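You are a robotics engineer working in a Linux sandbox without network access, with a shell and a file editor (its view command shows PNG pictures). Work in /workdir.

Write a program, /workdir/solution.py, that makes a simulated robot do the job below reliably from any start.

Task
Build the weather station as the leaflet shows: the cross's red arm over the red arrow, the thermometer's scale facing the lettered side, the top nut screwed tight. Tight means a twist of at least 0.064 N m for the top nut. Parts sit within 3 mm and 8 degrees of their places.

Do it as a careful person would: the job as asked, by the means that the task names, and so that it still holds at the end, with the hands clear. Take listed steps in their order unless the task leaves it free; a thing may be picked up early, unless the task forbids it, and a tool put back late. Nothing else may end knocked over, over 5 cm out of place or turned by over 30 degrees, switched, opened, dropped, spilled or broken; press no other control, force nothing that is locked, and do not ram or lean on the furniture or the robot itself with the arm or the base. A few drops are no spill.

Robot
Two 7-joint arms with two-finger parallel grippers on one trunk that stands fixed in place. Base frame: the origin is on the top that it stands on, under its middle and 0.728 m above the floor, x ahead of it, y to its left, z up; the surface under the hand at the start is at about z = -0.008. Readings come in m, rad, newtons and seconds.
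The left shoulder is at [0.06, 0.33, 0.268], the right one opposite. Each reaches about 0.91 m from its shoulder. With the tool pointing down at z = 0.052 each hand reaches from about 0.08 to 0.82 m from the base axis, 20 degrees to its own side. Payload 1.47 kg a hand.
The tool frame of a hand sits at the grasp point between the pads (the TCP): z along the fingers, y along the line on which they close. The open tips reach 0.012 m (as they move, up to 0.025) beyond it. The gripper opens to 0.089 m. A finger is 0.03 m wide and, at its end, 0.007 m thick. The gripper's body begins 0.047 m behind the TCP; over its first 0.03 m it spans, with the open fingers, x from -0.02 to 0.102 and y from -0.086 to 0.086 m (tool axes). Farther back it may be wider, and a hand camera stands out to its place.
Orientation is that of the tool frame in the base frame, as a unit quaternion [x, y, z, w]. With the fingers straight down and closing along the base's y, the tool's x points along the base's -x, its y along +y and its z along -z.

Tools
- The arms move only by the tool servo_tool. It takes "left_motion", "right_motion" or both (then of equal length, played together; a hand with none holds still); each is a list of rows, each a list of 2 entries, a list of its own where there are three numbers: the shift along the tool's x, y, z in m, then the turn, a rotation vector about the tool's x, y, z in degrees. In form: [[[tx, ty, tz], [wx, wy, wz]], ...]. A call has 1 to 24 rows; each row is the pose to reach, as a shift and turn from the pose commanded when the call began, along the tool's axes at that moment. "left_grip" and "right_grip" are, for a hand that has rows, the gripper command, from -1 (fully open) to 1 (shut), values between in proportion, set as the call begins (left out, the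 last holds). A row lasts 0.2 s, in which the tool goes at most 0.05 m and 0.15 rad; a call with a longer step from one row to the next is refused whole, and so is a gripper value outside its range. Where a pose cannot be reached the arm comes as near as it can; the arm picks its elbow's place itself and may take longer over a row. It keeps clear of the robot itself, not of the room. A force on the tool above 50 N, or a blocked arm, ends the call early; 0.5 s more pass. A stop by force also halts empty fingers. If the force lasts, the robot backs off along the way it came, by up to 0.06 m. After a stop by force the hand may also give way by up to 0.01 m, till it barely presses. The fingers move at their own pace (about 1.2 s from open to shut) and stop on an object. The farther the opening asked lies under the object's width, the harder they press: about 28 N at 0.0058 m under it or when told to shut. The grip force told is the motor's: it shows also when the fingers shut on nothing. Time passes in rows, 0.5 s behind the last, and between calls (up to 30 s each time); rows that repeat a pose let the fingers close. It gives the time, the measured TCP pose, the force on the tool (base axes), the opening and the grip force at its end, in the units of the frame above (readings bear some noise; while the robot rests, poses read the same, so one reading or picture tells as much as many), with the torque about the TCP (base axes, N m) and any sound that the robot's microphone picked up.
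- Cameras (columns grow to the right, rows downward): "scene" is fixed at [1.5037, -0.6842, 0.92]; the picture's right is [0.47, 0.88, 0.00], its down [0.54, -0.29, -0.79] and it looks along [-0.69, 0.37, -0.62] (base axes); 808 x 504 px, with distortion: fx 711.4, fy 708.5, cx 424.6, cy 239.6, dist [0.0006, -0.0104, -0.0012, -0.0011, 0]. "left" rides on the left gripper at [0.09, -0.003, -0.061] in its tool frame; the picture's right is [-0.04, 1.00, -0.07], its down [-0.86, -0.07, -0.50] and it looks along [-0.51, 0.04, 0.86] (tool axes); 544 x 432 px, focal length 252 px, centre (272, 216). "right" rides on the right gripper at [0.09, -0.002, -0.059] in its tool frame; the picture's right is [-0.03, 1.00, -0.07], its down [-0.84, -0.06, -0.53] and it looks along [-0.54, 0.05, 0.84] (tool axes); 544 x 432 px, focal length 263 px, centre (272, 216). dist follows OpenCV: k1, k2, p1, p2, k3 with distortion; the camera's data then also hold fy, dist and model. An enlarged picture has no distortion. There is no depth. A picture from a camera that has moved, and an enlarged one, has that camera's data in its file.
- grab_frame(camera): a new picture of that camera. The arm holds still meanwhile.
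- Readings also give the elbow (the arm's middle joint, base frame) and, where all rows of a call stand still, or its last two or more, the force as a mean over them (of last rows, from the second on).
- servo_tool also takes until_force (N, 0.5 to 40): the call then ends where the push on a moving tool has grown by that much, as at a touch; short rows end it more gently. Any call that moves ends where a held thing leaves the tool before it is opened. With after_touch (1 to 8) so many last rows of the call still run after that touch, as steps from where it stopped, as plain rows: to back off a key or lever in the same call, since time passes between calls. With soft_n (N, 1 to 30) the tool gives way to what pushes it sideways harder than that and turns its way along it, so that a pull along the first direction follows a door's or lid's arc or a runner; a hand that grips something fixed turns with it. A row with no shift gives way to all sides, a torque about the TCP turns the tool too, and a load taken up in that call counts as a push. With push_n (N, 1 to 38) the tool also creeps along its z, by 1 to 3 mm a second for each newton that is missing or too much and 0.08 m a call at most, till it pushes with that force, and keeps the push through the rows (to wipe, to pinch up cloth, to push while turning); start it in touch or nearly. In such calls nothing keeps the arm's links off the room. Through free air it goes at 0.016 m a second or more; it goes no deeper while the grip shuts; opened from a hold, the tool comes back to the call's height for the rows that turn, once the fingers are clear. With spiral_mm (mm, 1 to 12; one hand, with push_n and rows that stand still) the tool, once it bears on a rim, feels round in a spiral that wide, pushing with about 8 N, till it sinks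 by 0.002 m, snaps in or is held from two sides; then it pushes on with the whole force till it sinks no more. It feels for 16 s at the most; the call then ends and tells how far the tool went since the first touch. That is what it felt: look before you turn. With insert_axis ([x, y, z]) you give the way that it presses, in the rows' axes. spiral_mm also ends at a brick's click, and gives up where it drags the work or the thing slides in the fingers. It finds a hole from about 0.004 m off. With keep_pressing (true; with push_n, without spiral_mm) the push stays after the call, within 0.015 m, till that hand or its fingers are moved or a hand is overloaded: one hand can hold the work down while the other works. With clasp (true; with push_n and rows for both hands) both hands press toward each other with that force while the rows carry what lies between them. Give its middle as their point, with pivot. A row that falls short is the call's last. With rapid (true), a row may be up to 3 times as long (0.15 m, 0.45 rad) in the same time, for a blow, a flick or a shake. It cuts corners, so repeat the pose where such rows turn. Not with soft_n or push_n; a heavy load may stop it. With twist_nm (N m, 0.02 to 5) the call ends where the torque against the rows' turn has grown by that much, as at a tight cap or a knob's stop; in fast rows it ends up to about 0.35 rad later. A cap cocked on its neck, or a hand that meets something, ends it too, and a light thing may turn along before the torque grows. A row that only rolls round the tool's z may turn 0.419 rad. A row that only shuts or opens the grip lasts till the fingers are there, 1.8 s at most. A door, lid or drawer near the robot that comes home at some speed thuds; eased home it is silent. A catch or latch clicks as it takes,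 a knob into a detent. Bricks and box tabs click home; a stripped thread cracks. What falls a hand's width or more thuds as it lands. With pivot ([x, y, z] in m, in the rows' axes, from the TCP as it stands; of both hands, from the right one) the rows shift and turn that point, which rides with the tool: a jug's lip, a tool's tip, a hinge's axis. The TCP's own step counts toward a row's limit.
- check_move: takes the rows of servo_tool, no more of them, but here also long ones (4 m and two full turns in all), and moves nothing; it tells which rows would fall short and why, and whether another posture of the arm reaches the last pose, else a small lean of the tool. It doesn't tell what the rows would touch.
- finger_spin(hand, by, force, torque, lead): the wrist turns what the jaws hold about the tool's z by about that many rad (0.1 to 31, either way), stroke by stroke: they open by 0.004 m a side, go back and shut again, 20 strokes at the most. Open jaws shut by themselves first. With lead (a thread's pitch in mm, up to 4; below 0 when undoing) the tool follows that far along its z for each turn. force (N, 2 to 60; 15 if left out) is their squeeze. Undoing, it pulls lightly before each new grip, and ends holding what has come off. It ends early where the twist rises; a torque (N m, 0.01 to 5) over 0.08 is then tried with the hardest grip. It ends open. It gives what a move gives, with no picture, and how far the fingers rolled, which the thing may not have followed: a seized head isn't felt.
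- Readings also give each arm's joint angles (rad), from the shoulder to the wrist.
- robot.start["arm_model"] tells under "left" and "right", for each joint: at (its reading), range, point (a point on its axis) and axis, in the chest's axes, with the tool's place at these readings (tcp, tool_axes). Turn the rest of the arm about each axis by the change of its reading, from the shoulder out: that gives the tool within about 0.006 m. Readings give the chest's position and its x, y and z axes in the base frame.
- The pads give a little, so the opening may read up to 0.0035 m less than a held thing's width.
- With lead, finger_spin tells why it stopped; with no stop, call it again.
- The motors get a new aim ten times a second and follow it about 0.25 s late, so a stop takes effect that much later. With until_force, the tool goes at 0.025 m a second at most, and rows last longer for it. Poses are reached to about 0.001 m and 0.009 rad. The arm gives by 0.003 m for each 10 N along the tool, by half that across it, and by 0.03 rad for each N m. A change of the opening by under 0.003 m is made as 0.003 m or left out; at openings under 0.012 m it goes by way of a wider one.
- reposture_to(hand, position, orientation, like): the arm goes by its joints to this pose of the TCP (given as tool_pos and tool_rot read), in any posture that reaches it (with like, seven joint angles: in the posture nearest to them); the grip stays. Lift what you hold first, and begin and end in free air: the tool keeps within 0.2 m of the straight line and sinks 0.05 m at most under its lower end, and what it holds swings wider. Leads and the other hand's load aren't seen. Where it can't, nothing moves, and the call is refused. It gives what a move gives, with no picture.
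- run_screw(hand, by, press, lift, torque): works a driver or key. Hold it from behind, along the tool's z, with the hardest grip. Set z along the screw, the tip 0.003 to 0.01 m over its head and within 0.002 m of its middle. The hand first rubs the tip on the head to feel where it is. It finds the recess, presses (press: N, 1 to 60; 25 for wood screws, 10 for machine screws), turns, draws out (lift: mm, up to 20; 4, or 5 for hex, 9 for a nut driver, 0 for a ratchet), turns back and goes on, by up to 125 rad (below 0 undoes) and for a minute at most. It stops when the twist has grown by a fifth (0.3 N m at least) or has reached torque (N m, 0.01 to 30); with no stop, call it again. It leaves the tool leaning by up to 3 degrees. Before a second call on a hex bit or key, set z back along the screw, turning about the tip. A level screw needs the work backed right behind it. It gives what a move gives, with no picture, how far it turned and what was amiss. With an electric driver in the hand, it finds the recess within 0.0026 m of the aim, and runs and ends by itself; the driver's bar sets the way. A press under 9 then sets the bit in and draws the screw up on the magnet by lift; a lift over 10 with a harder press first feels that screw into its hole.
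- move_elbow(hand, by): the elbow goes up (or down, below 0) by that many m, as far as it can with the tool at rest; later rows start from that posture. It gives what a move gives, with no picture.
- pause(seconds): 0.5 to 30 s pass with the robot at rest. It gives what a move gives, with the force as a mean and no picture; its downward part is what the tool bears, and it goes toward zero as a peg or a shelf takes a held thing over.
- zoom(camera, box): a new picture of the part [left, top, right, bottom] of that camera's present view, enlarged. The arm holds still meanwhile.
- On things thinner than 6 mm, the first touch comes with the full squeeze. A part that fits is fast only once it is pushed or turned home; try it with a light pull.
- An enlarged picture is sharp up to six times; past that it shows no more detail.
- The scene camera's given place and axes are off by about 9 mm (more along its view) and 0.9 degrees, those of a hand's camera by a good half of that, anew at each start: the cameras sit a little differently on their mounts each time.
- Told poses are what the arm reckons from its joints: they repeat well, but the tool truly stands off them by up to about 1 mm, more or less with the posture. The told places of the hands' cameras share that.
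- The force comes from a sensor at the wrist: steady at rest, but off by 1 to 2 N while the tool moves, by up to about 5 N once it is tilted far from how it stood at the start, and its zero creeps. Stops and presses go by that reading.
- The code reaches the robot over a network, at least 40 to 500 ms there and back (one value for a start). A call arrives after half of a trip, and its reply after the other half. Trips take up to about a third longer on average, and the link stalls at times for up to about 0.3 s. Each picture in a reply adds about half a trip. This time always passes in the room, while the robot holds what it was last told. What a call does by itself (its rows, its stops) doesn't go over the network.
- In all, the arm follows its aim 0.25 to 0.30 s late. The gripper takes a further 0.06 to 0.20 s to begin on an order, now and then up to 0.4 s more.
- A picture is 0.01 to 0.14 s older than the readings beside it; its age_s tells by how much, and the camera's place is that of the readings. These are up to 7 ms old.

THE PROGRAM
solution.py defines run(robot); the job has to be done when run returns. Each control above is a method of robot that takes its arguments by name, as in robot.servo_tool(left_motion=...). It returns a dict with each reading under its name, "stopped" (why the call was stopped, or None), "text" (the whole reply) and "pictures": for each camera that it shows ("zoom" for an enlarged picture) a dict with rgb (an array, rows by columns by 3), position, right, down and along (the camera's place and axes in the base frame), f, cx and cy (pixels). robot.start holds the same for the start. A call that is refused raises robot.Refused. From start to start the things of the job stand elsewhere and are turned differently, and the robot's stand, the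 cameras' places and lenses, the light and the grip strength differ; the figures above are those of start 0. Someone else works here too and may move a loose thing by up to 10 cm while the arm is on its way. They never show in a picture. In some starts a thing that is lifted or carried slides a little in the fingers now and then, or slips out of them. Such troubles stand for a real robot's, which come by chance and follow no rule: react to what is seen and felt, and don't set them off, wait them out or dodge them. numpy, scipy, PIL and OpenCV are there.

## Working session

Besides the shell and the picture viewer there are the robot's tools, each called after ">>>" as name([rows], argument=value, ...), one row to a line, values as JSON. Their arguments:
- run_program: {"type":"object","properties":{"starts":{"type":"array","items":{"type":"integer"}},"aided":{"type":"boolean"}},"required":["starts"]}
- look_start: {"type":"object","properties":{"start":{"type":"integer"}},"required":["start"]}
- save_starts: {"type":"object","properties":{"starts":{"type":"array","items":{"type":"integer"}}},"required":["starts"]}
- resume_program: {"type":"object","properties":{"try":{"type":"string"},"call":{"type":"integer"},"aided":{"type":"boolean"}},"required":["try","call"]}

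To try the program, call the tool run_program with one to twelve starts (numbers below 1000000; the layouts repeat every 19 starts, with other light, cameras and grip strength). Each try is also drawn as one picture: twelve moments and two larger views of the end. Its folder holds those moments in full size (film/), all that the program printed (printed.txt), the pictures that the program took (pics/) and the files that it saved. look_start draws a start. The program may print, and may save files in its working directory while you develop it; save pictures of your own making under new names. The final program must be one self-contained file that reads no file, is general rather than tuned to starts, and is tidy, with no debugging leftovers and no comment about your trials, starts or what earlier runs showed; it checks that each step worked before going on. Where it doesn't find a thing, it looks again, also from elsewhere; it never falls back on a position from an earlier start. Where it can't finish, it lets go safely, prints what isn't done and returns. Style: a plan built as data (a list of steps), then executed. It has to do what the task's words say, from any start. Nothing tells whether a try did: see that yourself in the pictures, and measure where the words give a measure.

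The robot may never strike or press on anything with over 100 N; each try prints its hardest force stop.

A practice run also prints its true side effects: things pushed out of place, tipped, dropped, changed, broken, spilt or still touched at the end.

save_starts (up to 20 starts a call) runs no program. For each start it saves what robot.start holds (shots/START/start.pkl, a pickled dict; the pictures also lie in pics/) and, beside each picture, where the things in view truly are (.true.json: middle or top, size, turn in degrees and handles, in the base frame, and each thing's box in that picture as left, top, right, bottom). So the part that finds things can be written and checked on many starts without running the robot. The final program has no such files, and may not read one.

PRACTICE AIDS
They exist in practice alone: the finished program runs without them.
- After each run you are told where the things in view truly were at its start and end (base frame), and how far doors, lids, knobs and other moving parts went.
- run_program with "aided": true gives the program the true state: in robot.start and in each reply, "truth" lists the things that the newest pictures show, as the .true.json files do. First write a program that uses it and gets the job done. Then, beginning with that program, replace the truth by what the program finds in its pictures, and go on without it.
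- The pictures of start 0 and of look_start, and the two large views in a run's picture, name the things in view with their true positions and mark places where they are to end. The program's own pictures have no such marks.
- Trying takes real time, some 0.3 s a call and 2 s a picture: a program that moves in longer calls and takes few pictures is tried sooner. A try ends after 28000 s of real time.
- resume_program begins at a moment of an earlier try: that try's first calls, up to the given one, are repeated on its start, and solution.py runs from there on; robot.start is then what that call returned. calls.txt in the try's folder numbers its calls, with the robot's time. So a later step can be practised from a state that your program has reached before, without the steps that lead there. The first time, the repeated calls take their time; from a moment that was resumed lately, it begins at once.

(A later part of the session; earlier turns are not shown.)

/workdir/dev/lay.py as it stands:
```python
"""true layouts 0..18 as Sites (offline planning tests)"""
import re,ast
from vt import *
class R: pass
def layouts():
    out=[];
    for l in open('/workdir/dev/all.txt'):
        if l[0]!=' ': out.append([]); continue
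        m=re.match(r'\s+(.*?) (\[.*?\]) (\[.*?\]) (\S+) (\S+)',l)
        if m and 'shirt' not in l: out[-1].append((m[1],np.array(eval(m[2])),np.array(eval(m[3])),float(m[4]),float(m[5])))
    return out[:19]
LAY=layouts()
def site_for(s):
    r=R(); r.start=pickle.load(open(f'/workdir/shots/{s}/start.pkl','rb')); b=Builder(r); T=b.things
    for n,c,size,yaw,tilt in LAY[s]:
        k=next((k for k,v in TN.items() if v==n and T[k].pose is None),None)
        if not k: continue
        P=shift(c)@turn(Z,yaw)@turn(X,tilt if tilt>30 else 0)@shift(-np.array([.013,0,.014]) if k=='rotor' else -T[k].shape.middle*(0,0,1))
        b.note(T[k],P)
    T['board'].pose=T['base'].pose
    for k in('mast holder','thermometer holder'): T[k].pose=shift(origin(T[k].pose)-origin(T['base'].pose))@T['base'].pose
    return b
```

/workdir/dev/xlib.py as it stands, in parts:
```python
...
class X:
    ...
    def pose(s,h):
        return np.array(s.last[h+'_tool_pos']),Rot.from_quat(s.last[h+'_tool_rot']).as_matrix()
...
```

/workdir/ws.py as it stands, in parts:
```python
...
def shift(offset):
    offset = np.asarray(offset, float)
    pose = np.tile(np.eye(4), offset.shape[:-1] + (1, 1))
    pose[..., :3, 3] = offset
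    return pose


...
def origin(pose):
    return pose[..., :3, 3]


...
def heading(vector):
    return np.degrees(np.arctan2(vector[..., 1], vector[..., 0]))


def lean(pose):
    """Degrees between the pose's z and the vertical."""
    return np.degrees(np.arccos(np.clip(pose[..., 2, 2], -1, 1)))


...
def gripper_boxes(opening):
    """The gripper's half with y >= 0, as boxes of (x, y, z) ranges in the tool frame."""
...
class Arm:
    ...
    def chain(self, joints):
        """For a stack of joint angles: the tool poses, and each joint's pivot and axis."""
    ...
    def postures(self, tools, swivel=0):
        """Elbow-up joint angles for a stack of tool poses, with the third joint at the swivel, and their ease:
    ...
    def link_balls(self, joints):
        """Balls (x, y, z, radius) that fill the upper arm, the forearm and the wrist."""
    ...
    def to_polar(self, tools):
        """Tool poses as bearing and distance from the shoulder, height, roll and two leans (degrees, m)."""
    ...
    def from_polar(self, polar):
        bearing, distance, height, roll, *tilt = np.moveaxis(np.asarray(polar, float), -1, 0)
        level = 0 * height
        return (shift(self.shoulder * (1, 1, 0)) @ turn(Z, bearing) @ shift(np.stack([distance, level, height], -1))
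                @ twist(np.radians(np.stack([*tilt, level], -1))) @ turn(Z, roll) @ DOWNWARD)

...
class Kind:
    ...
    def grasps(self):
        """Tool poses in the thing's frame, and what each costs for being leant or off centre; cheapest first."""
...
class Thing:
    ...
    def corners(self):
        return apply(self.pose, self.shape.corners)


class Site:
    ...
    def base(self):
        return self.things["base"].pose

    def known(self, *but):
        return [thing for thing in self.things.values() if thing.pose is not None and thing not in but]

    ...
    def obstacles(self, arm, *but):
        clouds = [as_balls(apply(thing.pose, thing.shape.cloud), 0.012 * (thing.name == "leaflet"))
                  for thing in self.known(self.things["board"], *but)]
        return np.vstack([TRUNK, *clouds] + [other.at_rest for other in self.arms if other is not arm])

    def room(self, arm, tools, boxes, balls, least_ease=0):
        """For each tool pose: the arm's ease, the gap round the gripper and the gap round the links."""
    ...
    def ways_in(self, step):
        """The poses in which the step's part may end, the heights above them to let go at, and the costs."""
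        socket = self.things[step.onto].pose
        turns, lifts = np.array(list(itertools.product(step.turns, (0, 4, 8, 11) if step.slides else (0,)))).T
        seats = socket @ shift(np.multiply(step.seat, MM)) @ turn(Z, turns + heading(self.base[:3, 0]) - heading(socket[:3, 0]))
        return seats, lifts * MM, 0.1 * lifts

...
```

```bash
cd /workdir && cat src/20_shapes.py src/30_vision.py
```

```text
# ---------------------------------------------------------------------------
# Shapes: unions of convex solids, with the edges and colours that a camera sees.
# The builders take millimetres; a finished shape is in metres.
# ---------------------------------------------------------------------------

CURVE, CREASE, LINE = range(3)


def block(xs, ys, zs):
    return np.array(list(itertools.product(xs, ys, zs)), float)


def circle(radius, z, x=0, y=0, sides=32):
    angle = np.arange(sides) * 2 * np.pi / sides
    return np.column_stack([x + radius * np.cos(angle), y + radius * np.sin(angle), z + 0 * angle])


def lathe(*profile, x=0, y=0, sides=32):
    """A round solid from its (radius, z) pairs."""
    return np.vstack([circle(radius, z, x, y, sides) for radius, z in profile])


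def fin(outline, thickness):
    """A flat solid from its (x, z) outline."""
    return np.array([(x, side * thickness / 2, z) for x, z in outline for side in (-1, 1)])


def rectangle(xs, ys, z):
    return np.array([(xs[i], ys[j], z) for i, j in ((0, 0), (1, 0), (1, 1), (0, 1))], float)


class Shape:
    def __init__(self, solids=(), marks=(), rings=(), clear=False):
        """solids: (colour, corners). marks: (outline, normal, colour or None), flat on a face.
        rings: dark lines printed round z. A clear shape hides no part of itself."""
        self.solids, self.marks, self.rings, self.clear = list(solids), list(marks), list(rings), clear
        self.corners = np.vstack([corners for _, corners in self.solids]) * MM
        self.middle = (self.corners.min(0) + self.corners.max(0)) / 2
        self.radius = norm(self.corners - self.middle, axis=1).max()
        hulls = [ConvexHull(corners * MM) for _, corners in self.solids]
        planes = [np.unique(hull.equations.round(6), axis=0) for hull in hulls]
        self.planes = np.vstack(planes)
        self.first_plane = np.cumsum([0] + [len(p) for p in planes[:-1]])
        self._sample_edges(hulls)
        self._sample_skin(hulls)

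    def __add__(self, other):
        return Shape(self.solids + other.solids, self.marks + other.marks, self.rings + other.rings)

    def _sample_edges(self, hulls):
        segments = []
        for hull in hulls:
            for face, others in enumerate(hull.neighbors):
                for corner, other in enumerate(others):
                    normals = hull.equations[[face, other], :3]
                    if other > face and normals[0] @ normals[1] < 0.9999:
                        ends = hull.points[np.delete(hull.simplices[face], corner)]
                        segments.append((*ends, *normals, CREASE if normals[0] @ normals[1] < 0.6 else CURVE))
        for line, normal, _ in self.marks:
            segments += [(a, b, normal, normal, CREASE) for a, b in zip(line * MM, np.roll(line, -1, 0) * MM)]
        for ring in self.rings:
            for a, b in zip(ring * MM, np.roll(ring, -1, 0) * MM):
                outward = unit((a + b) * (1, 1, 0))
                segments.append((a, b, outward, outward, LINE))
        rows = []
        for a, b, left, right, kind in segments:
            count = max(1, round(norm(b - a) / max(2 * MM, self.radius / 25)))
            rows += [(a + (b - a) * (i + 0.5) / count, unit(b - a), left, right, kind) for i in range(count)]
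        self.edge, self.along, self.left, self.right, self.kind = map(np.array, zip(*rows))

    def _sample_skin(self, hulls):
        faces = [(hull.points[corners], plane[:3], colour) for hull, (colour, _) in zip(hulls, self.solids)
                 for corners, plane in zip(hull.simplices, hull.equations)]
        faces += [(line[[0, i, i + 1]] * MM + normal * 1e-5, normal, colour)
                  for line, normal, colour in self.marks if colour for i in range(1, len(line) - 1)]
        triangles, normals, colours = map(np.array, zip(*faces))
        areas = norm(np.cross(triangles[:, 1] - triangles[:, 0], triangles[:, 2] - triangles[:, 0]), axis=1) / 2
        for colour in np.unique(colours):
            areas[colours == colour] *= max(1, 0.06 * areas.sum() / areas[colours == colour].sum())

        def scatter(count):
            chosen = np.searchsorted(np.cumsum(areas) / areas.sum(), (np.arange(count) + 0.5) / count)
            shares = np.random.default_rng(0).dirichlet((1, 1, 1), count)
            return np.einsum("nk,nkd->nd", shares, triangles[chosen]), normals[chosen], colours[chosen]

        self.skin, self.normal, self.colour = scatter(500)
        for line, normal, colour in self.marks:
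            offsets = self.skin[:, None] - line * MM
            sides = np.sign(np.cross(np.roll(line, -1, 0) - line, offsets) @ normal)
            if colour:
                self.colour[(abs(sides.sum(1)) == len(line)) & (abs(offsets[:, 0] @ normal) < 1e-4)] = colour
        cloud = np.vstack([self.corners, self.edge, scatter(4000)[0]])
        self.cloud = cloud[np.unique(np.round(cloud / max(4 * MM, self.radius / 20)), axis=0, return_index=True)[1]]

    def hides(self, pose, eye, points, swell=-0.3 * MM):
        """Which of the points lie inside or behind this shape, seen from the eye."""
        hidden = np.zeros(len(points), bool)
        back = inv(pose)
        eye, points = apply_one(back, eye), apply(back, points)
        near = norm(np.cross(unit(points - eye), self.middle - eye), axis=1) < self.radius + 2 * MM
        if near.any():
            at_point = points[near] @ self.planes[:, :3].T + self.planes[:, 3] - swell
            at_eye = self.planes[:, :3] @ eye + self.planes[:, 3] - swell
            crossing = at_point / (at_point - at_eye + 1e-15)
            enter = np.where(at_point > 0, np.where(at_eye < 0, crossing, 2), 0)
            leave = np.where((at_point <= 0) & (at_eye > 0), crossing, 1)
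            hidden[near] = (np.maximum.reduceat(enter, self.first_plane, 1)
                            < np.minimum.reduceat(leave, self.first_plane, 1)).any(1)
        return hidden


def bored(radius, height):
    """The two mouths of the bore that takes the mast's rod."""
    return [(circle(radius, height, sides=16), Z, None), (circle(radius, 0, sides=16), -Z, None)]


def cross_shape():
    arm = [block((13, 43), (-3, 3), (0, 5)), lathe((10.1, 0), (10.1, 4.4), x=51.3, sides=16)]
    solids = [("white", block((-13, 13), (-13, 13), (0, 16)))]
    solids += [("red" if angle == 90 else "white", apply(turn(Z, angle), piece))
               for angle in (0, 90, 180, 270) for piece in arm]
    return Shape(solids, [(rectangle((-6.5, 6.5), (-6.5, 6.5), z), side, None) for z, side in ((16, Z), (0, -Z))])


def rotor_shape():
    dome = lathe(*[(14 * np.cos(a), 14 * np.sin(a)) for a in np.radians((0, 22, 45, 68, 88))], sides=16)
    arm = [block((11, 40), (-2, 2), (9.7, 14.8)), apply(shift((53, 2, 13.8)) @ turn(X, 90), dome)]
    solids = [lathe((12, 0), (12, 16))] + [apply(turn(Z, angle), piece) for angle in (0, 120, 240) for piece in arm]
    return Shape([("yellow", solid) for solid in solids], bored(4.5, 16))


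def leaflet_shape():
    face = shift((0, -96, 3)) @ turn(X, 60)
    picture = apply(face, rectangle((47, 194), (24, 71), 0))
    return Shape([("", apply(face, block((-210, 210), (0, 303), (-3, 0))))], [(picture, face[:3, 2], "green")])


BASE = Shape([("green", block((-140, 140), (-45, 45), (-28, 0)))],
             [(circle(20.65, 0, x=-105), Z, None),
              (rectangle((-6.55, 6.55), (-6.55, 6.55), 0), Z, None),
              (rectangle((89.4, 120.6), (-4.55, 4.55), 0), Z, None),
              (np.array([(-10, 20.3, 0), (10, 20.3, 0), (0, 42.3, 0)]), Z, "red")])
BOARD = Shape([("", block((-400, 400), (-180, 140), (-37, -28)))])
LEAFLET = leaflet_shape()
MAST = Shape([("", block((-5.8, 5.8), (-5.8, 5.8), (0, 75.4))), ("", lathe((11.9, 58.4), (11.9, 59.3), (11.2, 60))),
              ("", lathe((4, 76), (4, 148), (3.15, 150), sides=24))], [(circle(11.2, 60), Z, None)])
MAST_HOLDER = Shape([("amber", block((-25, 25), (-25, 25), (-4, 16)))])
CROSS = cross_shape()
SPACER = Shape([("black", lathe((9, 0), (9, 16)))], bored(4.5, 16))
VANE = Shape([("red", lathe((12, 0), (12, 16))),
              ("red", block((-47, 47), (-2.3, 2.3), (6, 10))),
              ("red", fin(((-66, 0), (-66, 26), (-42, 12), (-42, 0)), 3)),
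              ("red", fin(((44, 0), (44, 14), (67, 7)), 3))], bored(4.5, 16))
ROTOR = rotor_shape()
NUT = Shape([("blue", lathe((13.05, 0), (13.05, 14.7), (11.9, 16), sides=12))],
            [(circle(11.9, 16, sides=12), Z, None), (circle(13.05, 14.7, sides=12), Z, None),
             (circle(4, 0, sides=16), -Z, None)])
TUBE = Shape([("", lathe((20, 0), (20, 75)))], [(circle(17, 75), Z, None)],
             [circle(20.1, z) for z in range(26, 67, 8)], clear=True)
FUNNEL = Shape([("blue", lathe((18, 9.5), (27.4, 21), (27.4, 31))), ("blue", lathe((16.4, 0), (16.4, 10)))],
               [(circle(25.4, 31), Z, None)])
THERMOMETER = Shape([("orange", block((-15, 15), (-4, 4), (0, 90)))],
                    [(apply(turn(X, 90), rectangle((-15, 15), (0, 90), 4)), -Y, "white")])
THERMOMETER_HOLDER = Shape([("amber", block((-28, 28), (-17, 17), (-4, 16)))])


# ---------------------------------------------------------------------------
# Seeing: colours propose a place, a shape's outline locks on, its edges are fitted.
# A "body" is a (shape, pose) pair.
# ---------------------------------------------------------------------------

# Hue range in degrees and least saturation, with the work board taken as neutral grey.
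HUES = {"red": (-18, 20, 0.45), "orange": (3, 29, 0.55), "amber": (19, 43, 0.5), "yellow": (30, 60, 0.52),
        "green": (75, 160, 0.2), "blue": (195, 245, 0.3)}
MATT_SHARE = 0.6    # so much of a surface shows its colour at least; the rest may shine
DIRECTIONS = 8


def ramp(values, low, high):
    return np.clip((values - low) / (high - low), 0, 1)


def by_score(item):
    return item[0]


@dataclass
class Camera:
    name: str
    picture: dict
    correction: np.ndarray = field(default_factory=lambda: np.eye(4))
    grey: np.ndarray = None


@dataclass
class View:
    """A picture without distortion. `told` is the camera's pose as the robot gives it."""
    rgb: np.ndarray
    camera: Camera
    told: np.ndarray
    focal: np.ndarray
    centre: np.ndarray
    limbs: list = field(default_factory=list)

    @classmethod
    def of(cls, picture, camera, limbs=()):
        told = shift(picture["position"])
        left, _, right = np.linalg.svd(np.column_stack([picture[axis] for axis in ("right", "down", "along")]))
        told[:3, :3] = left @ right
        return cls(picture["rgb"], camera, told, np.full(2, float(picture["f"])),
                   np.array([picture["cx"], picture["cy"]]) - 0.5, list(limbs))

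    @property
    def eye(self):
        return self.told @ self.camera.correction

    @property
    def size(self):
        return np.array(self.rgb.shape[1::-1])

    def project(self, points):
        seen = (points - origin(self.eye)) @ self.eye[:3, :3]
        return self.centre + self.focal * seen[..., :2] / np.maximum(seen[..., 2:], 1e-3)

    def lands(self, pixel, height):
        """Where the ray through a pixel meets the level plane at this height."""
        ray = self.eye[:3, :3] @ np.append((pixel - self.centre) / self.focal, 1)
        return origin(self.eye) + ray * (height - origin(self.eye)[2]) / ray[2]

    def grain(self, point):
        """The metres that one pixel covers at a point."""
        return max((point - origin(self.eye)) @ self.eye[:3, 2], 0.02) / self.focal[0]

    def holds(self, pixels, border=1):
        return ((pixels >= border) & (pixels <= self.size - 1 - border)).all(-1)

    def shows(self, points, bodies, border=1):
        seen = self.holds(self.project(points), border)
        for shape, pose in bodies:
            seen[seen] = ~shape.hides(pose, origin(self.eye), points[seen])
        for shape, pose in self.limbs:
            seen[seen] = ~shape.hides(pose, origin(self.eye), points[seen], 0.7 * MM)
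        return seen

    def patch(self, points, border, grain):
        """The part round some points, no finer than the grain, with a border in metres."""
        pixels, own = self.project(points), self.grain(points.mean(0))
        low = np.clip(np.floor(pixels.min(0) - border / own), 0, self.size - 16).astype(int)
        high = np.clip(np.ceil(pixels.max(0) + border / own), low + 16, self.size).astype(int)
        size = np.maximum(np.round((high - low) * min(own / grain, 1)), 4).astype(int)
        rgb = cv2.resize(self.rgb[low[1]:high[1], low[0]:high[0]].astype(np.float32), tuple(size),
                         interpolation=cv2.INTER_AREA)
        scale = size / (high - low)
        return replace(self, rgb=rgb, focal=self.focal * scale, centre=(self.centre - low + 0.5) * scale - 0.5)

    @cached_property
    def tone(self):
        return np.log(self.rgb.astype(np.float32) + 25)

    @cached_property
    def hsv(self):
        grey = self.camera.grey if self.camera.grey is not None else np.full(3, 100)
        return cv2.cvtColor((self.rgb / grey).astype(np.float32), cv2.COLOR_RGB2HSV)

    def likeness(self, colour):
        """For each pixel, from 0 to 1, how well it has the named colour."""
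        if colour == "striped":
            tone = cv2.GaussianBlur(self.tone[..., 0], (0, 0), 0.7)
            return ramp(cv2.morphologyEx(tone, cv2.MORPH_BLACKHAT, np.ones((5, 5))), 0.04, 0.12)
        hue, saturation, value = np.moveaxis(self.hsv, -1, 0)
        if colour == "black":
            return ramp(value, 0.72, 0.5) * ramp(saturation * value, 0.25, 0.15)
        if colour == "white":
            return ramp(value, 0.8, 1.2) * ramp(saturation, 0.35, 0.2)
        low, high, vivid = HUES[colour]
        off = abs(wrap(hue - (low + high) / 2)) - (high - low) / 2
        return ramp(off, 4, -3) * ramp(saturation, vivid - 0.1, vivid + 0.08) * ramp(value, 0.15, 0.3)

    @cached_property
    def contours(self):
        """For each direction a map of the edges across it, then for each a map of the dark lines."""
        tone = cv2.GaussianBlur(self.tone, (0, 0), 0.6)
        du, dv = (cv2.Sobel(tone, -1, i, 1 - i, scale=1 / 8) for i in (1, 0))
        duu, duv, dvv = (cv2.Sobel(tone[..., 0], -1, i, 2 - i, scale=1 / 4) for i in (2, 1, 0))
        angles = np.arange(DIRECTIONS) * np.pi / DIRECTIONS
        turns = np.column_stack([np.cos(angles), np.sin(angles)]).astype(np.float32)
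        edges = np.array([norm(c * du + s * dv, axis=-1) for c, s in turns])
        lines = np.array([c * c * duu + 2 * c * s * duv + s * s * dvv for c, s in turns])
        maps = [ramp(layers - 1.5 * abs(np.roll(layers, DIRECTIONS // 2, 0)), 0.005, full)
                for layers, full in ((edges, 0.06), (lines, 0.04))]
        return np.array([cv2.GaussianBlur(0.7 * cv2.dilate(layer, np.ones((3, 3))) + 0.3 * layer, (0, 0), 0.6)
                         for layer in np.concatenate(maps)])


def outline(shape, pose, view, bodies):
    """The shape's visible edge points: their indices, their pixels and the edges' normals there."""
    sight = unit(apply_one(inv(pose), origin(view.eye)) - shape.edge)
    left, right = (shape.left * sight).sum(1), (shape.right * sight).sum(1)
    facing = np.where(shape.kind == CURVE, left * right < 0, np.maximum(left, right) > 0.1)
    index = np.flatnonzero(facing & (abs((shape.along * sight).sum(1)) < 0.96))
    index = index[view.shows(apply(pose, shape.edge[index]), bodies if shape.clear else [(shape, pose), *bodies])]
    pixels = view.project(apply(pose, shape.edge[index]))
    along = unit(view.project(apply(pose, shape.edge[index] + shape.along[index] * 1e-4)) - pixels)
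    return index, pixels, along[:, ::-1] * (1, -1)


def visible_skin(shape, pose, view, bodies):
    """The indices of the shape's visible surface points, and how squarely each is seen."""
    facing = (shape.normal * unit(apply_one(inv(pose), origin(view.eye)) - shape.skin)).sum(1)
    index = np.flatnonzero(facing > 0.15)
    index = index[view.shows(apply(pose, shape.skin[index]), [(shape, pose), *bodies])]
    return index, facing[index]


def lock_on(shape, guesses, view, bodies, span, grain):
    """Slides each guessed pose over the picture by up to the span. Gives (score, pose), best first."""
    patch = view.patch(apply(np.array(guesses), shape.corners).reshape(-1, 3), span + 6 * grain, grain)
    steps = round(span / patch.grain(apply_one(guesses[0], shape.middle)))
    colours = sorted(set(shape.colour) - {""})
    layers = np.concatenate([patch.contours] + [patch.likeness(colour)[None] for colour in colours])
    windows = np.lib.stride_tricks.sliding_window_view(
        np.pad(layers, ((0, 0), (steps, steps), (steps, steps))), (2 * steps + 1,) * 2, (1, 2))

    def mean(layer, pixels, weights):
        u, v = np.round(pixels).astype(int).T
        return np.tensordot(weights / (weights.sum() + 3), windows[layer, v, u], 1)

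    found = []
    for pose in guesses:
        index, pixels, normals = outline(shape, pose, patch, bodies)
        direction = np.round(heading(normals) * DIRECTIONS / 180).astype(int) % DIRECTIONS
        rarity = np.sqrt(len(index) / DIRECTIONS / np.bincount(direction)[direction])
        score = mean(direction + DIRECTIONS * (shape.kind[index] == LINE), pixels, rarity)
        if colours:
            index, facing = visible_skin(shape, pose, patch, bodies)
            pixels = patch.project(apply(pose, shape.skin[index]))
            shares = [np.minimum(mean(2 * DIRECTIONS + i, pixels[own], facing[own]) / MATT_SHARE, 1)
                      for i, colour in enumerate(colours) if facing[own := shape.colour[index] == colour].sum() > 3]
            score = np.sqrt(score * np.mean(shares or [0], axis=0))
        v, u = np.unravel_index(score.argmax(), score.shape)
        middle = apply_one(pose, shape.middle)
        moved = patch.lands(patch.project(middle) + (u - steps, v - steps), middle[2])
        found.append((float(score.max()), shift(moved - middle) @ pose))
    return sorted(found, key=by_score, reverse=True)


def agreement(shape, pose, view, bodies):
    """From 0 to 1, how well the picture shows the shape at just this pose."""
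    return lock_on(shape, [pose], view, bodies, 0, max(0.4 * MM, shape.radius / 150))[0][0]


def match_edges(shape, pose, view, bodies, reach):
    """Looks across each visible edge, up to the reach, for its counterpart in the picture."""
    patch = view.patch(apply(pose, shape.corners), 3 * reach, reach / 5)
    grain = patch.grain(apply_one(pose, shape.middle))
    index, pixels, normals = outline(shape, pose, patch, bodies)
    if len(index) < 6:
        return None
    steps = max(round(2 * reach / grain), 3)
    offsets = np.arange(-steps - 5, steps + 6) / 2
    across = pixels[:, None] + normals[:, None] * offsets[:, None]
    profile = 0
    for side in (-1, 0, 1):
        spots = (across + side * normals[:, None, ::-1] * (1, -1)).astype(np.float32)
        profile = profile + cv2.remap(patch.tone, spots, None, cv2.INTER_LINEAR, borderMode=cv2.BORDER_REPLICATE) / 3
    edge = norm(gaussian_filter1d(profile, 1.6, axis=1, order=1), axis=2)
    line = 2 * gaussian_filter1d(profile[..., 0], 2.2, axis=1, order=2)
    response = np.where((shape.kind[index] == LINE)[:, None], line, edge)
    before, here, after = response[:, 4:-6], response[:, 5:-5], response[:, 6:-4]
    peaks = np.where((here > before) & (here >= after) & (here > 0), here, 0)
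    best = (np.sqrt(peaks) * np.exp(-0.8 * (offsets[5:-5] / offsets[-6]) ** 2)).argmax(1)
    before, here, after, peak = (a[np.arange(len(index)), best] for a in (before, here, after, peaks))
    offset = offsets[5 + best] + np.clip(0.25 * (before - after) / np.minimum(before - 2 * here + after, -1e-9), -1, 1)
    weight = ramp(peak, 0.003, 0.02) * patch.holds(pixels, steps / 2 + 2)
    return patch, shape.edge[index], pixels + normals * offset[:, None], normals * grain, weight


def fit(shape, views, place, count, bodies, reaches, trust=15, poses=None):
    """Finds the numbers x, each of unit spread, for which place(x, view) lays the shape on its edges.
    A view weighs as much as `trust` edge points. The poses tell where each view shows the shape."""
    x = np.zeros(count)
    poses = poses or [place(x, view) for view in views]
    for reach in reaches:
        matches = [(view, match) for view, pose in zip(views, poses)
                   if (match := match_edges(shape, pose, view, bodies, reach))]
        if not matches:
            break

        def misses(trial):
            return np.concatenate([((patch.project(apply(place(trial, view), points)) - pixels) * normals).sum(1)
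                                   for view, (patch, points, pixels, normals, _) in matches])

        noise = np.concatenate([np.maximum(0.12 * MM, 0.5 * norm(match[3], axis=1)) for _, match in matches])
        weights = np.concatenate([match[4] * min(1, trust / len(match[4])) for _, match in matches]) / noise ** 2
        miss = misses(x)
        slopes = np.column_stack([(misses(x + 1e-3 * step) - miss) / 1e-3 for step in np.eye(count)])
        step = np.zeros(count)
        for scale in (3, 0.6, 0.4, 0.25, 0.15, 0.15):
            robust = weights / (1 + ((miss + slopes @ step) / np.maximum(scale * reach, noise)) ** 2)
            step = -np.linalg.solve(slopes.T * robust @ slopes + np.eye(count), slopes.T * robust @ miss + x)
        x = x + step
        poses = [place(x, view) for view in views]
    return x


def refine(shape, guess, views, bodies, spread, reaches, axes=None, seen_at=None):
    """Fits a pose near the guess. The spread allows three shifts (m) and three turns (degrees)
    along and about the given axes, else those of the base frame through the shape's middle."""
    axes = shift(apply_one(guess, shape.middle)) if axes is None else axes
    spread = np.append(spread[:3], np.radians(spread[3:]))
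    within = inv(axes) @ guess

    def place(x, _=None):
        return axes @ nudge(x * spread) @ within

    return place(fit(shape, views, place, 6, bodies, reaches, poses=None if seen_at is None else [seen_at] * len(views)))


def blobs(view, colour, radius, height, centre, extent):
    """Points at this height, within the extent of the centre, that show a spot of the colour; best first."""
    pitch = max(2 * MM, radius / 6)
    line = np.arange(-extent, extent, pitch)
    grid = np.dstack([*np.meshgrid(line + centre[0], line + centre[1]), np.full((len(line),) * 2, height)])
    grain = view.grain(np.append(centre[:2], height))
    patch = view.patch(grid[::4, ::4].reshape(-1, 3), 0.02, 0.6 * MM if colour == "striped" else max(grain, MM))
    likeness = cv2.blur(patch.likeness(colour), (3, 3))
    plan = cv2.remap(likeness, patch.project(grid).astype(np.float32), None, cv2.INTER_LINEAR)
    spots = cv2.GaussianBlur(plan, (0, 0), 0.6 * radius / pitch) - 0.6 * cv2.GaussianBlur(plan, (0, 0), 2 * radius / pitch)
    peaks = (spots == maximum_filter(spots, round(2 * radius / pitch))) & (spots > 0.03)
    return grid[peaks][np.argsort(-spots[peaks])]
```

```bash
cd /workdir/dev && cat > t1.py <<'E'
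from lay import *
for s,name in ((0,'rotor'),(12,'vane')):
    b=site_for(s); th=b.things[name]
    for st in PLAN:
        if st.part==name: break
        t=b.things[st.part]; t.pose=b.site.ways_in(st)[0][0]; t.fitted=True
    print(s,name,origin(th.pose).round(3),heading(th.pose[:3,0]).round(0),'base',origin(b.site.base).round(3),heading(b.site.base[:3,0]).round(0))
    for t in b.site.known(): print('   ',t.name,origin(t.pose).round(3)) if norm((origin(t.pose)-origin(th.pose))[:2])<.2 else 0
    G,C=th.kind.grasps
    for arm in b.arms:
        tools=th.pose@G; op=(th.kind.width+10)*MM
        pol=arm.to_polar(tools)
        r=[b.site.room(arm,t,gripper_boxes(op),b.site.obstacles(arm),-1) for t in [tools, tools @ shift(-STANDOFF * Z), tools @ shift(-0.025 * Z), shift(0.05 * Z) @ tools]]
        r=np.array(r)
        e=r[:,0].min(0)
        print(arm.side,pol[0,:2].round(2))
        for i in np.argsort(-e)[:10]:
            print('  roll %.0f lean %.0f %.0f cost %.1f'%(*pol[i,3:],C[i]),'ease',r[:,0,i].round(1),'hand',(r[:,1,i]*1e3).round(1),'link',(r[:,2,i].min()*1e3).round(0))
E
python t1.py
```

```text
0 rotor [ 0.888 -0.161  0.001] -44.0 base [ 0.512 -0.111  0.029] 9.0
    funnel [ 0.769 -0.042  0.001]
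    rotor [ 0.888 -0.161  0.001]
left [-30.85   0.97]
  roll -13 lean -0 0 cost 2.4 ease [-1. -1. -1. -1.] hand [ 3.3 40.  16.3 38.7] link 4.0
  roll 47 lean -0 -0 cost 2.4 ease [-1. -1. -1. -1.] hand [ 3.  40.  16.3 38.7] link 4.0
  roll 106 lean 0 -0 cost 2.4 ease [-1. -1. -1. -1.] hand [ 3.1 40.  16.3 38.7] link 3.0
  roll 167 lean 0 -0 cost 2.4 ease [-1. -1. -1. -1.] hand [ 3.3 40.  16.3 38.7] link 4.0
  roll -133 lean 0 0 cost 2.4 ease [-1. -1. -1. -1.] hand [ 3.  40.  16.3 38.7] link 4.0
  roll -74 lean -0 0 cost 2.4 ease [-1. -1. -1. -1.] hand [ 3.1 40.  16.3 38.7] link 3.0
  roll -13 lean -2 -10 cost 3.9 ease [-1. -1. -1. -1.] hand [ 2.8 40.  15.7 39.1] link 1.0
  roll -13 lean 2 10 cost 3.9 ease [-1. -1. -1. -1.] hand [ 1.7 40.  15.9 35.8] link 6.0
  roll 47 lean 7 -7 cost 3.9 ease [-1. -1. -1. -1.] hand [ 1.7 40.  15.9 35.8] link 5.0
  roll 47 lean -7 7 cost 3.9 ease [-1. -1. -1. -1.] hand [ 2.6 40.  15.8 39.1] link 4.0
right [10.87  0.85]
  roll -55 lean -0 0 cost 2.4 ease [-1. -1. -1. -1.] hand [ 3.3 40.  16.3 38.7] link 142.0
  roll 5 lean -0 -0 cost 2.4 ease [-1. -1. -1. -1.] hand [ 3.  40.  16.3 38.7] link 138.0
  roll 64 lean -0 -0 cost 2.4 ease [-1. -1. -1. -1.] hand [ 3.1 40.  16.3 38.7] link 134.0
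  roll 125 lean 0 -0 cost 2.4 ease [-1. -1. -1. -1.] hand [ 3.3 40.  16.3 38.7] link 142.0
  roll -175 lean 0 0 cost 2.4 ease [-1. -1. -1. -1.] hand [ 3.  40.  16.3 38.7] link 138.0
  roll -116 lean 0 0 cost 2.4 ease [-1. -1. -1. -1.] hand [ 3.1 40.  16.3 38.7] link 134.0
  roll -55 lean -8 -6 cost 3.9 ease [-1. -1. -1. -1.] hand [ 2.8 40.  15.7 39.1] link 124.0
  roll -55 lean 8 6 cost 3.9 ease [-1. -1. -1. -1.] hand [ 1.7 40.  15.9 35.8] link 157.0
  roll 5 lean 1 -10 cost 3.9 ease [-1. -1. -1. -1.] hand [ 1.7 40.  15.9 35.8] link 126.0
  roll 5 lean -1 10 cost 3.9 ease [-1. -1. -1. -1.] hand [ 2.6 40.  15.8 39.1] link 144.0
12 vane [ 0.705 -0.723  0.   ] 73.0 base [ 0.533 -0.402  0.028] 92.0
    vane [ 0.705 -0.723  0.   ]
left [-58.51   1.23]
  roll 117 lean 0 -0 cost 0.0 ease [-1. -1. -1. -1.] hand [ 5.1 40.  16.3 40. ] link 58.0
  roll 132 lean 0 -0 cost 0.0 ease [-1. -1. -1. -1.] hand [ 5.  40.  16.3 40. ] link 58.0
  roll 147 lean 0 -0 cost 0.0 ease [-1. -1. -1. -1.] hand [ 5.  40.  16.3 40. ] link 58.0
  roll -63 lean -0 0 cost 0.0 ease [-1. -1. -1. -1.] hand [ 5.1 40.  16.3 40. ] link 58.0
  roll -48 lean -0 0 cost 0.0 ease [-1. -1. -1. -1.] hand [ 5.  40.  16.3 40. ] link 58.0
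  roll -33 lean -0 0 cost 0.0 ease [-1. -1. -1. -1.] hand [ 5.  40.  16.3 40. ] link 58.0
  roll 117 lean 9 4 cost 1.5 ease [-1. -1. -1. -1.] hand [ 3.8 40.  15.9 39.3] link 53.0
  roll 116 lean -9 -4 cost 1.5 ease [-1. -1. -1. -1.] hand [ 3.8 40.  15.9 39.3] link 65.0
  roll 132 lean 7 7 cost 1.5 ease [-1. -1. -1. -1.] hand [ 3.8 40.  15.9 39.3] link 55.0
  roll 131 lean -8 -7 cost 1.5 ease [-1. -1. -1. -1.] hand [ 3.8 40.  15.9 39.3] link 63.0
right [-31.35   0.76]
  roll 118 lean -35 -19 cost 7.6 ease [2.1 2.6 2.5 2.4] hand [-7.9 40.   7.5 28.4] link -2.0
  roll -62 lean -35 -19 cost 7.6 ease [2.1 2.6 2.5 2.4] hand [-7.9 40.   7.5 28.4] link -2.0
  roll 118 lean -35 -19 cost 6.0 ease [2.  2.6 2.5 2.3] hand [-2.7 40.  10.  32.2] link -2.0
  roll -62 lean -35 -19 cost 6.0 ease [2.  2.6 2.5 2.3] hand [-2.7 40.  10.  32.2] link -2.0
  roll 119 lean -35 -19 cost 7.6 ease [1.9 2.6 2.4 2.1] hand [ 2.4 40.  14.1 36.8] link -1.0
  roll -61 lean -35 -19 cost 7.6 ease [1.9 2.6 2.4 2.1] hand [ 2.4 40.  14.1 36.8] link -2.0
  roll -61 lean -44 -24 cost 9.1 ease [1.8 1.9 1.8 1.9] hand [ 2.  40.  12.2 36.3] link -3.0
  roll 119 lean -44 -24 cost 9.1 ease [1.8 1.9 1.8 1.9] hand [-13.8  37.6   2.2  36.2] link -3.0
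  roll -62 lean -44 -24 cost 7.5 ease [1.7 1.9 1.8 1.9] hand [-4.1 39.6  7.7 30.5] link -4.0
  roll 118 lean -44 -24 cost 7.5 ease [1.7 1.9 1.8 1.9] hand [-20.   31.5  -3.9  30. ] link -4.0
```

```bash
cd /workdir/dev && cat > t1.py <<'E'
from lay import *
b=site_for(12); th=b.things['vane']; arm=b.arms[1]
print('leaflet',origin(b.things['leaflet'].pose).round(3),heading(b.things['leaflet'].pose[:3,0])); print(b.things['leaflet'].corners.round(3))
G,C=th.kind.grasps; tools=th.pose@G; pol=arm.to_polar(tools)
J,E=arm.postures(tools); L=arm.link_balls(J); ob=b.site.obstacles(arm)
_,H,LG=b.site.room(arm,tools,gripper_boxes(.034),ob,-1)
for i in np.flatnonzero((E>0)&(H>1e-3)):
    d=cdist(L[i,:,:3],ob[:,:3])-ob[:,3]-L[i,:,3:]; k,j=np.unravel_index(d.argmin(),d.shape)
    print(pol[i,3:].round(0),'%.1f e%.1f h%.1f l%.0f'%(C[i],E[i],H[i]*1e3,LG[i]*1e3),k,L[i,k].round(3),ob[j].round(3),J[i].round(2))
b=site_for(0); th=b.things['rotor']; arm=b.arms[1]
print(arm.limits.round(2))
for t in range(30,91,10):
  for roll in (0,180,90):
    T=arm.from_polar((10.87,.845,.012,roll,0,-t)); J,E=arm.postures(T[None]); P=arm.chain(J)
    print(t,roll,E.round(1),J.round(2),norm(P[1][0,5]-arm.shoulder).round(3),norm(origin(P[0][0])-origin(T)).round(3))
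print(sorted({(round(180-lean(g))) for g in th.kind.grasps[0]}))
E
python t1.py
```

```text
leaflet [ 0.24 -0.31 -0.01] 85.0
[[ 0.315 -0.527 -0.009]
 [ 0.317 -0.528 -0.007]
 [ 0.164 -0.514  0.253]
 [ 0.166 -0.514  0.255]
 [ 0.351 -0.109 -0.009]
 [ 0.354 -0.109 -0.007]
 [ 0.2   -0.096  0.253]
 [ 0.203 -0.096  0.255]]
[119. -18. -10.] 3.0 e0.4 h1.3 l-12 1 [ 0.16  -0.379  0.306  0.055] [ 0.176 -0.376  0.253  0.012] [-0.45  1.24  0.    0.72 -0.37  1.06 -1.83]
[-61. -18. -10.] 3.0 e0.4 h1.3 l-12 1 [ 0.16  -0.379  0.306  0.055] [ 0.176 -0.376  0.253  0.012] [-0.45  1.24  0.    0.72 -0.37  1.06  1.31]
[119. -17. -10.] 4.6 e0.1 h4.0 l-15 1 [ 0.16  -0.38   0.303  0.055] [ 0.176 -0.376  0.253  0.012] [-0.46  1.27  0.    0.66 -0.36  1.09 -1.85]
[-61. -17. -10.] 4.6 e0.1 h4.0 l-15 1 [ 0.16  -0.38   0.303  0.055] [ 0.176 -0.376  0.253  0.012] [-0.46  1.27  0.    0.66 -0.36  1.09  1.29]
[119. -26. -15.] 6.1 e1.2 h3.1 l-4 1 [ 0.158 -0.375  0.314  0.055] [ 0.176 -0.376  0.253  0.012] [-0.42  1.17  0.    0.88 -0.6   0.96 -1.64]
[-61. -26. -15.] 6.1 e1.2 h3.1 l-4 1 [ 0.158 -0.375  0.314  0.055] [ 0.176 -0.376  0.253  0.012] [-0.42  1.17  0.    0.88 -0.6   0.96  1.5 ]
[119. -35. -19.] 7.6 e1.9 h2.4 l-1 1 [ 0.159 -0.37   0.316  0.055] [ 0.176 -0.376  0.253  0.012] [-0.39  1.14  0.    0.98 -0.84  0.94 -1.43]
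[-61. -35. -19.] 7.6 e1.9 h2.4 l-2 1 [ 0.159 -0.37   0.316  0.055] [ 0.176 -0.376  0.253  0.012] [-0.39  1.14  0.    0.98 -0.84  0.94  1.71]
[-61. -44. -24.] 9.1 e1.8 h2.0 l-3 1 [ 0.161 -0.366  0.315  0.055] [ 0.177 -0.366  0.253  0.012] [-0.34  1.16  0.    1.02 -1.07  0.98  1.91]
[-62. -53. -29.] 10.6 e1.1 h1.8 l-8 1 [ 0.164 -0.362  0.311  0.055] [ 0.177 -0.366  0.253  0.012] [-0.3   1.2   0.    1.01 -1.26  1.07  2.06]
[[-3.05  3.05]
 [-2.02  2.06]
 [-3.05  3.05]
 [-0.05  3.16]
 [-3.05  3.05]
 [-1.66  3.11]
 [-3.05  3.05]]
30 0 [-1.] [[ 0.19  1.42  0.    0.58  0.    0.6  -0.  ]] 0.646 0.012
30 180 [-1.] [[ 0.19  1.5   0.    0.43  0.    0.67 -3.14]] 0.649 0.01
30 90 [-1.] [[ 0.19  1.54  0.    0.36  0.    0.7  -1.57]] 0.649 0.01
40 0 [0.5] [[ 0.19  1.38  0.    0.75 -0.    0.31 -0.  ]] 0.639 0.0
40 180 [-0.3] [[ 0.19  1.38  0.    0.75  0.    0.31 -3.14]] 0.639 0.0
40 90 [0.5] [[ 0.19  1.38  0.    0.75  0.    0.31 -1.57]] 0.639 0.0
50 0 [0.9] [[ 0.19  1.36  0.    0.93 -0.   -0.02  0.  ]] 0.627 0.0
50 180 [-0.4] [[ 0.19  1.36  0.    0.93  0.   -0.02 -3.14]] 0.627 0.0
50 90 [0.9] [[ 0.19  1.36  0.    0.93 -0.   -0.02 -1.57]] 0.627 0.0
60 0 [-0.1] [[ 0.19  1.42  0.    0.94  0.   -0.27 -0.  ]] 0.626 0.0
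60 180 [-0.3] [[ 0.19  1.42  0.    0.94 -0.   -0.27 -3.14]] 0.626 0.0
60 90 [-0.1] [[ 0.19  1.42  0.    0.94  0.   -0.27 -1.57]] 0.626 0.0
70 0 [-0.8] [[ 0.19  1.56  0.    0.81  0.   -0.45 -0.  ]] 0.635 0.0
70 180 [-0.8] [[ 0.19  1.56  0.    0.81 -0.   -0.45 -3.14]] 0.635 0.0
70 90 [-0.8] [[ 0.19  1.56  0.    0.81  0.   -0.45 -1.57]] 0.635 0.0
80 0 [-1.] [[ 0.19  1.94  0.    0.22  0.   -0.41 -0.  ]] 0.646 0.008
80 180 [-1.] [[ 0.19  1.94  0.    0.22 -0.   -0.41 -3.14]] 0.646 0.008
80 90 [-1.] [[ 0.19  1.94  0.    0.22 -0.   -0.41 -1.57]] 0.646 0.009
90 0 [-1.] [[ 0.19  1.79  0.    0.6   0.   -0.81 -0.  ]] 0.646 0.037
90 180 [-1.] [[ 0.19  1.79  0.    0.6  -0.   -0.81 -3.14]] 0.646 0.037
90 90 [-1.] [[ 0.19  1.79  0.    0.6  -0.   -0.81 -1.57]] 0.646 0.037
[0, 10]
```

View /workdir/start0/pics/000_scene.png

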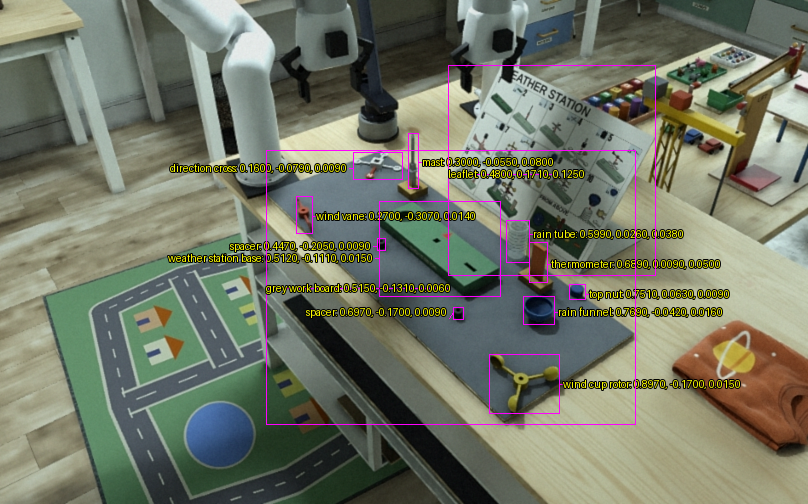

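```bash
cd /workdir/dev && grep -n "kind\.\(width\|pinch\|depth\|squeeze\|rolls\|grasps\|headings\|offsets\)" ../src/* *.py | grep -v "^t1\|^e[0-9]" | cut -c1-170; cat rec.py
```

```text
../src/60_site.py:113:        return self.effort(arm, stations, (thing.kind.width + 12) * MM, self.obstacles(arm, thing))
../src/60_site.py:123:        grasps, grasp_costs = thing.kind.grasps
../src/60_site.py:132:                opening = (thing.kind.width + spare) * MM
../src/70_eyes.py:107:        axes = shift(apply_one(guess, Z * kind.pinch * MM)) @ turn(Z, heading(tool[:3, 1]) - 90)
../src/70_eyes.py:108:        roll = 8 if kind.rolls else 0
../src/70_eyes.py:116:            sideways = abs(apply_one(inv(axes) @ pose, Z * kind.pinch * MM)[0])
../src/80_builder.py:169:            arm.approach(thing.pose @ grasp @ shift(-max(back, (thing.kind.depth + 12) * MM) * Z))
../src/80_builder.py:172:        arm.set_opening((thing.kind.width - thing.kind.squeeze) * MM)
../src/80_builder.py:173:        if not arm.grips(thing.kind.width * MM):
../src/80_builder.py:187:        arm.set_opening((thing.kind.width + 12) * MM)
../src/80_builder.py:329:            lost = arm.load if arm.load and not arm.grips(arm.load.kind.width * MM) else None
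pl.py:9:            a,g,op=pl; a.board=1; tl=180-lean(th.pose@g); o.append(f'{rel}{st.part[:3]}:{a.side[0]}'+(f'{tl:.0f}' if tl>3 else '')+('n' if op*1e3<th.kind.width+11
"""dev wrapper: logs and records a run of ws.py"""
import sys,io,os,time,pickle,traceback,contextlib,importlib.util,shutil,copy
import numpy as np, cv2
from numpy.linalg import inv,norm
TN={'mast':'mast','cross':'direction cross','vane':'wind vane','rotor':'wind cup rotor','tube':'rain tube','funnel':'rain funnel','thermometer':'thermometer','nut':'top nut','lower spacer':'spacer','upper spacer':'spacer','leaflet':'leaflet','base':'weather station base'}
def load_ws(path):
    spec=importlib.util.spec_from_file_location('ws',path); m=importlib.util.module_from_spec(spec); sys.modules['ws']=m; spec.loader.exec_module(m); return m
def pack(r):
    r=dict(r); r['pictures']={k:{**p,'rgb':cv2.imencode('.png',p['rgb'],[cv2.IMWRITE_PNG_COMPRESSION,1])[1]} for k,p in r.get('pictures',{}).items()}; return r
def unpack(r):
    r=dict(r); r['pictures']={k:{**p,'rgb':cv2.imdecode(p['rgb'],1)} for k,p in r.get('pictures',{}).items()}; return r
class Tap:
    def __init__(s,robot):
        s.robot=robot; s.start=robot.start; s.Refused=robot.Refused; s.n=0
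        s.buf=[('start',{},pack(robot.start))]; s.k=0
    def flush(s):
        pickle.dump(s.buf,open(f'rec_{s.k:03d}.pkl','wb')); s.k+=1; s.buf=[]
    def __getattr__(s,name):
        def f(**kw):
            s.n+=1
            try: r=getattr(s.robot,name)(**kw)
            except s.Refused as e:
                s.buf.append((name,kw,str(e))); raise
            s.buf.append((name,kw,pack(r)))
            if len(s.buf)>=80: s.flush()
            return r
        return f
class End(BaseException): pass
def records(d):
    import glob
    return [x for f in sorted(glob.glob(d+'/rec_*.pkl')) for x in pickle.load(open(f,'rb'))]
class Replay:
    class Refused(Exception): pass
    def __init__(s,d,stop=None):
        s.R=records(d); s.start=unpack(s.R[0][2]); s.n=0; s.stop=stop or len(s.R)-1
    def __getattr__(s,name):
        def f(**kw):
            if s.n>=s.stop: raise End()
            s.n+=1; nm,k,r=s.R[s.n]
            if nm!=name: print('DIVERGED',s.n,nm,name); raise End()
            if isinstance(r,str): raise s.Refused(r)
            return unpack(r)
        return f
def instrument(ws,robot,cases=None):
    S=dict(b=None,t0=time.process_time(),truth={})
    def P(*a):
        if S.get('offs'): print('      touches',*S.pop('offs'))
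        print(f'[{robot.n:4d} t{S["b"].link.readings["time"]:.0f} c{time.process_time()-S["t0"]:.0f}]',*a,flush=True)
    def mm(v): return '('+' '.join(f'{x*1e3:.1f}' for x in v)+')'
    def dg(T): return '('+' '.join(f'{x:.1f}' for x in np.degrees(ws.rotvec_of(T)))+')'
    def err(thing,pose):
        c=ws.apply_one(pose,thing.shape.middle); T=[t for t in S['b'].link.readings.get('truth',[]) if t['name']==TN.get(thing.name)]
        if not T: return ''
        t=min(T,key=lambda t:norm(c-t['centre'])); tc=np.array(t['centre'])
        if thing.name=='rotor': tc=tc-.013*ws.turn(ws.Z,t['yaw'])[:3,0]; c=ws.apply_one(pose,(0,0,.014))
        return f'ERR{mm(c-tc)} yaw{ws.wrap(ws.heading(pose[:3,0])-t["yaw"],thing.kind.period or .01):.0f} tilt{ws.lean(pose):.0f}/{t["tilt"]}'
    def hook(cls,name,after,before=None):
        if not hasattr(cls,name): return
        o=getattr(cls,name)
        def f(self,*a,**k):
            if before: before(self,*a,**k)
            r=o(self,*a,**k)
            if after: after(r,self,*a,**k)
            return r
        setattr(cls,name,f)
    def call(r,self,control,**k):
        if (r.get('stopped') and not(S.get('seat') is not None and any(a.load for a in S['b'].arms) and 'as much as was asked' in r['stopped'])) or control=='finger_spin' or 'sound' in r.get('text',''):
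            h='left' if 'left_motion' in k or k.get('hand')=='left' else 'right'
            P('  ',control,{a:b for a,b in k.items() if a in('until_force','push_n')},(r['stopped'] or '').split(';')[0].split('): ')[-1].replace('the force on the tool changed by as much as was asked','touch')[:70],r.get(h+'_tool_pos'),r.get(h+'_ft_force'),[l[-70:] for l in r['text'].split('\n') if 'since the first' in l or 'rolled' in l or 'sound' in l or 'heard' in l])
    hook(ws.Link,'call',call)
    hook(ws.Builder,'__init__',lambda r,self,*a:S.update(b=self))
    hook(ws.Site,'search',lambda r,self,th,v,*a,**k:P('search',th.name,v.camera.name,[f'{s:.2f} {mm(ws.origin(p))} l{ws.lean(p):.0f}' for s,p in r[:3]]))
    hook(ws.Eyes,'calibrate',lambda r,self,v,*a:P('calib',v[0].camera.name,mm(ws.origin(v[0].camera.correction)),dg(v[0].camera.correction),v[0].camera.grey,mm(ws.origin(r)),err(self.site.things['base'],r)))
    hook(ws.Eyes,'track',lambda r,self,th,g,v,*a,**k:P('track',th.name,f'{r[0]:.2f}',mm(ws.origin(r[1])-ws.origin(g)),dg(r[1]@inv(g)),err(th,r[1])))
    hook(ws.Eyes,'track_load',lambda r,self,arm,*a:P('load',arm.load.name,f'{r[0]:.2f}',mm(ws.origin(r[1])-ws.origin(arm.held)),dg(r[1]@inv(arm.held)),err(arm.load,arm.tool@r[1]),'w',arm.opening,self.link.readings[arm.side+'_gripper_force']))
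    hook(ws.Eyes,'track_socket',lambda r,self,th,*a:P('socket',th.name,mm(ws.origin(r)-ws.origin(th.pose)),dg(r@inv(th.pose)),err(th,r)))
    hook(ws.Eyes,'track_seated',lambda r,self,th,seat,*a:P('seated',th.name,f'{r[0]:.2f}',mm(ws.origin(r[1])-ws.origin(seat)),dg(r[1]@inv(seat)),err(th,r[1])))
    hook(ws.Arm,'swivel_to',lambda r,a,s:S['q'][2]!=s and P('swivel',a.side,S['q'][[0,2]],a.joints[[0,2]],mm(ws.origin(a.tool)-S['p'])),lambda a,s:S.update(q=a.joints,p=ws.origin(a.tool)))
    hook(ws.Eyes,'scale_side',lambda r,self,*a:P('scale',r))
    hook(ws.Site,'plan_transfer',lambda r,self,th,*a,**k:P('plan',th.name,r and (r[0].side,r[0].to_polar(th.pose@r[1]).round(2).tolist(),round(r[2],3))))
    hook(ws.Builder,'aim',lambda r,self,arm,step:S.update(seat=r[0],way=step.way),lambda *a:S.update(seat=None))
    def sv(r,arm,poses,*a,**k):
        if arm.load and S.get('seat') is not None:
            o=inv(S['seat'])@arm.tool@arm.held; d=ws.origin(o); dt=ws.turn(ws.Z,-ws.heading((inv(S['seat'])@arm.tool)[:3,0]))[:3,:3]@d
            if d[2]-S['way']<.02 and norm(d[:2])<.01 and (r or S.get('all')): S.setdefault('offs',[]).append(mm([*dt[:2],d[2]-S['way']])+('' if r else 'f' if k else 't'))
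    hook(ws.Arm,'servo',sv)
    def snap(self,step):
        P('=== step',step.part)
        if isinstance(robot,Tap):
            st=dict(things={n:dict(t.__dict__,kind=None) for n,t in self.things.items()},cams={c.name:(c.correction,c.grey) for c in [self.eyes.scene]+[a.camera for a in self.arms]},
              arms={a.side:(a.board,a.load and a.load.name,a.held) for a in self.arms},readings={k:v for k,v in self.link.readings.items() if k!='pictures'},start=pack(S['start']))
            pickle.dump(st,open(f'state_{robot.n+S.get("n0",0):04d}.pkl','wb'))
    hook(ws.Builder,'carry_out',None,snap)
    S['P']=P; S['hook']=hook
    return S
def restore(ws,S,robot,path):
    st=pickle.load(open(path,'rb')); now=robot.start; robot.start=S['start']=unpack(st['start']); S['n0']=int(path[-8:-4])
    b=ws.Builder(robot); b.link.readings.update(st['readings'])
    for n,d in st['things'].items():
        if n not in b.things: b.note(b.things[n[:-7]],d['pose'])
    for n,d in st['things'].items(): b.things[n].__dict__.update({k:v for k,v in d.items() if k!='kind'})
    for c in [b.eyes.scene]+[a.camera for a in b.arms]: c.correction,c.grey=st['cams'][c.name]
    for a in b.arms: a.board,l,a.held=st['arms'][a.side]; a.load=l and b.things[l]
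    b.survey=lambda:None
    ws.PLAN[:]=[s for s in ws.PLAN if not b.things[s.part].fitted]
    return b
def run(robot,state=None,patch=None):
    shutil.copy('/workdir/ws.py','ws_used.py'); ws=load_ws('ws_used.py'); tap=Tap(robot)
    with open('out.txt','w') as f, contextlib.redirect_stdout(f):
        S=instrument(ws,tap); S['start']=robot.start
        if patch: patch(ws,S)
        try:
            if state: restore(ws,S,tap,state).build()
            else: ws.run(tap)
        except End: pass
        except Exception: traceback.print_exc(file=f)
        finally: tap.flush()
    L=open('out.txt').read().split('\n')
    print(sum('in its place.' in l for l in L),'placed;',sum('Trouble' in l for l in L),'troubles;',L[-2][:150])
```

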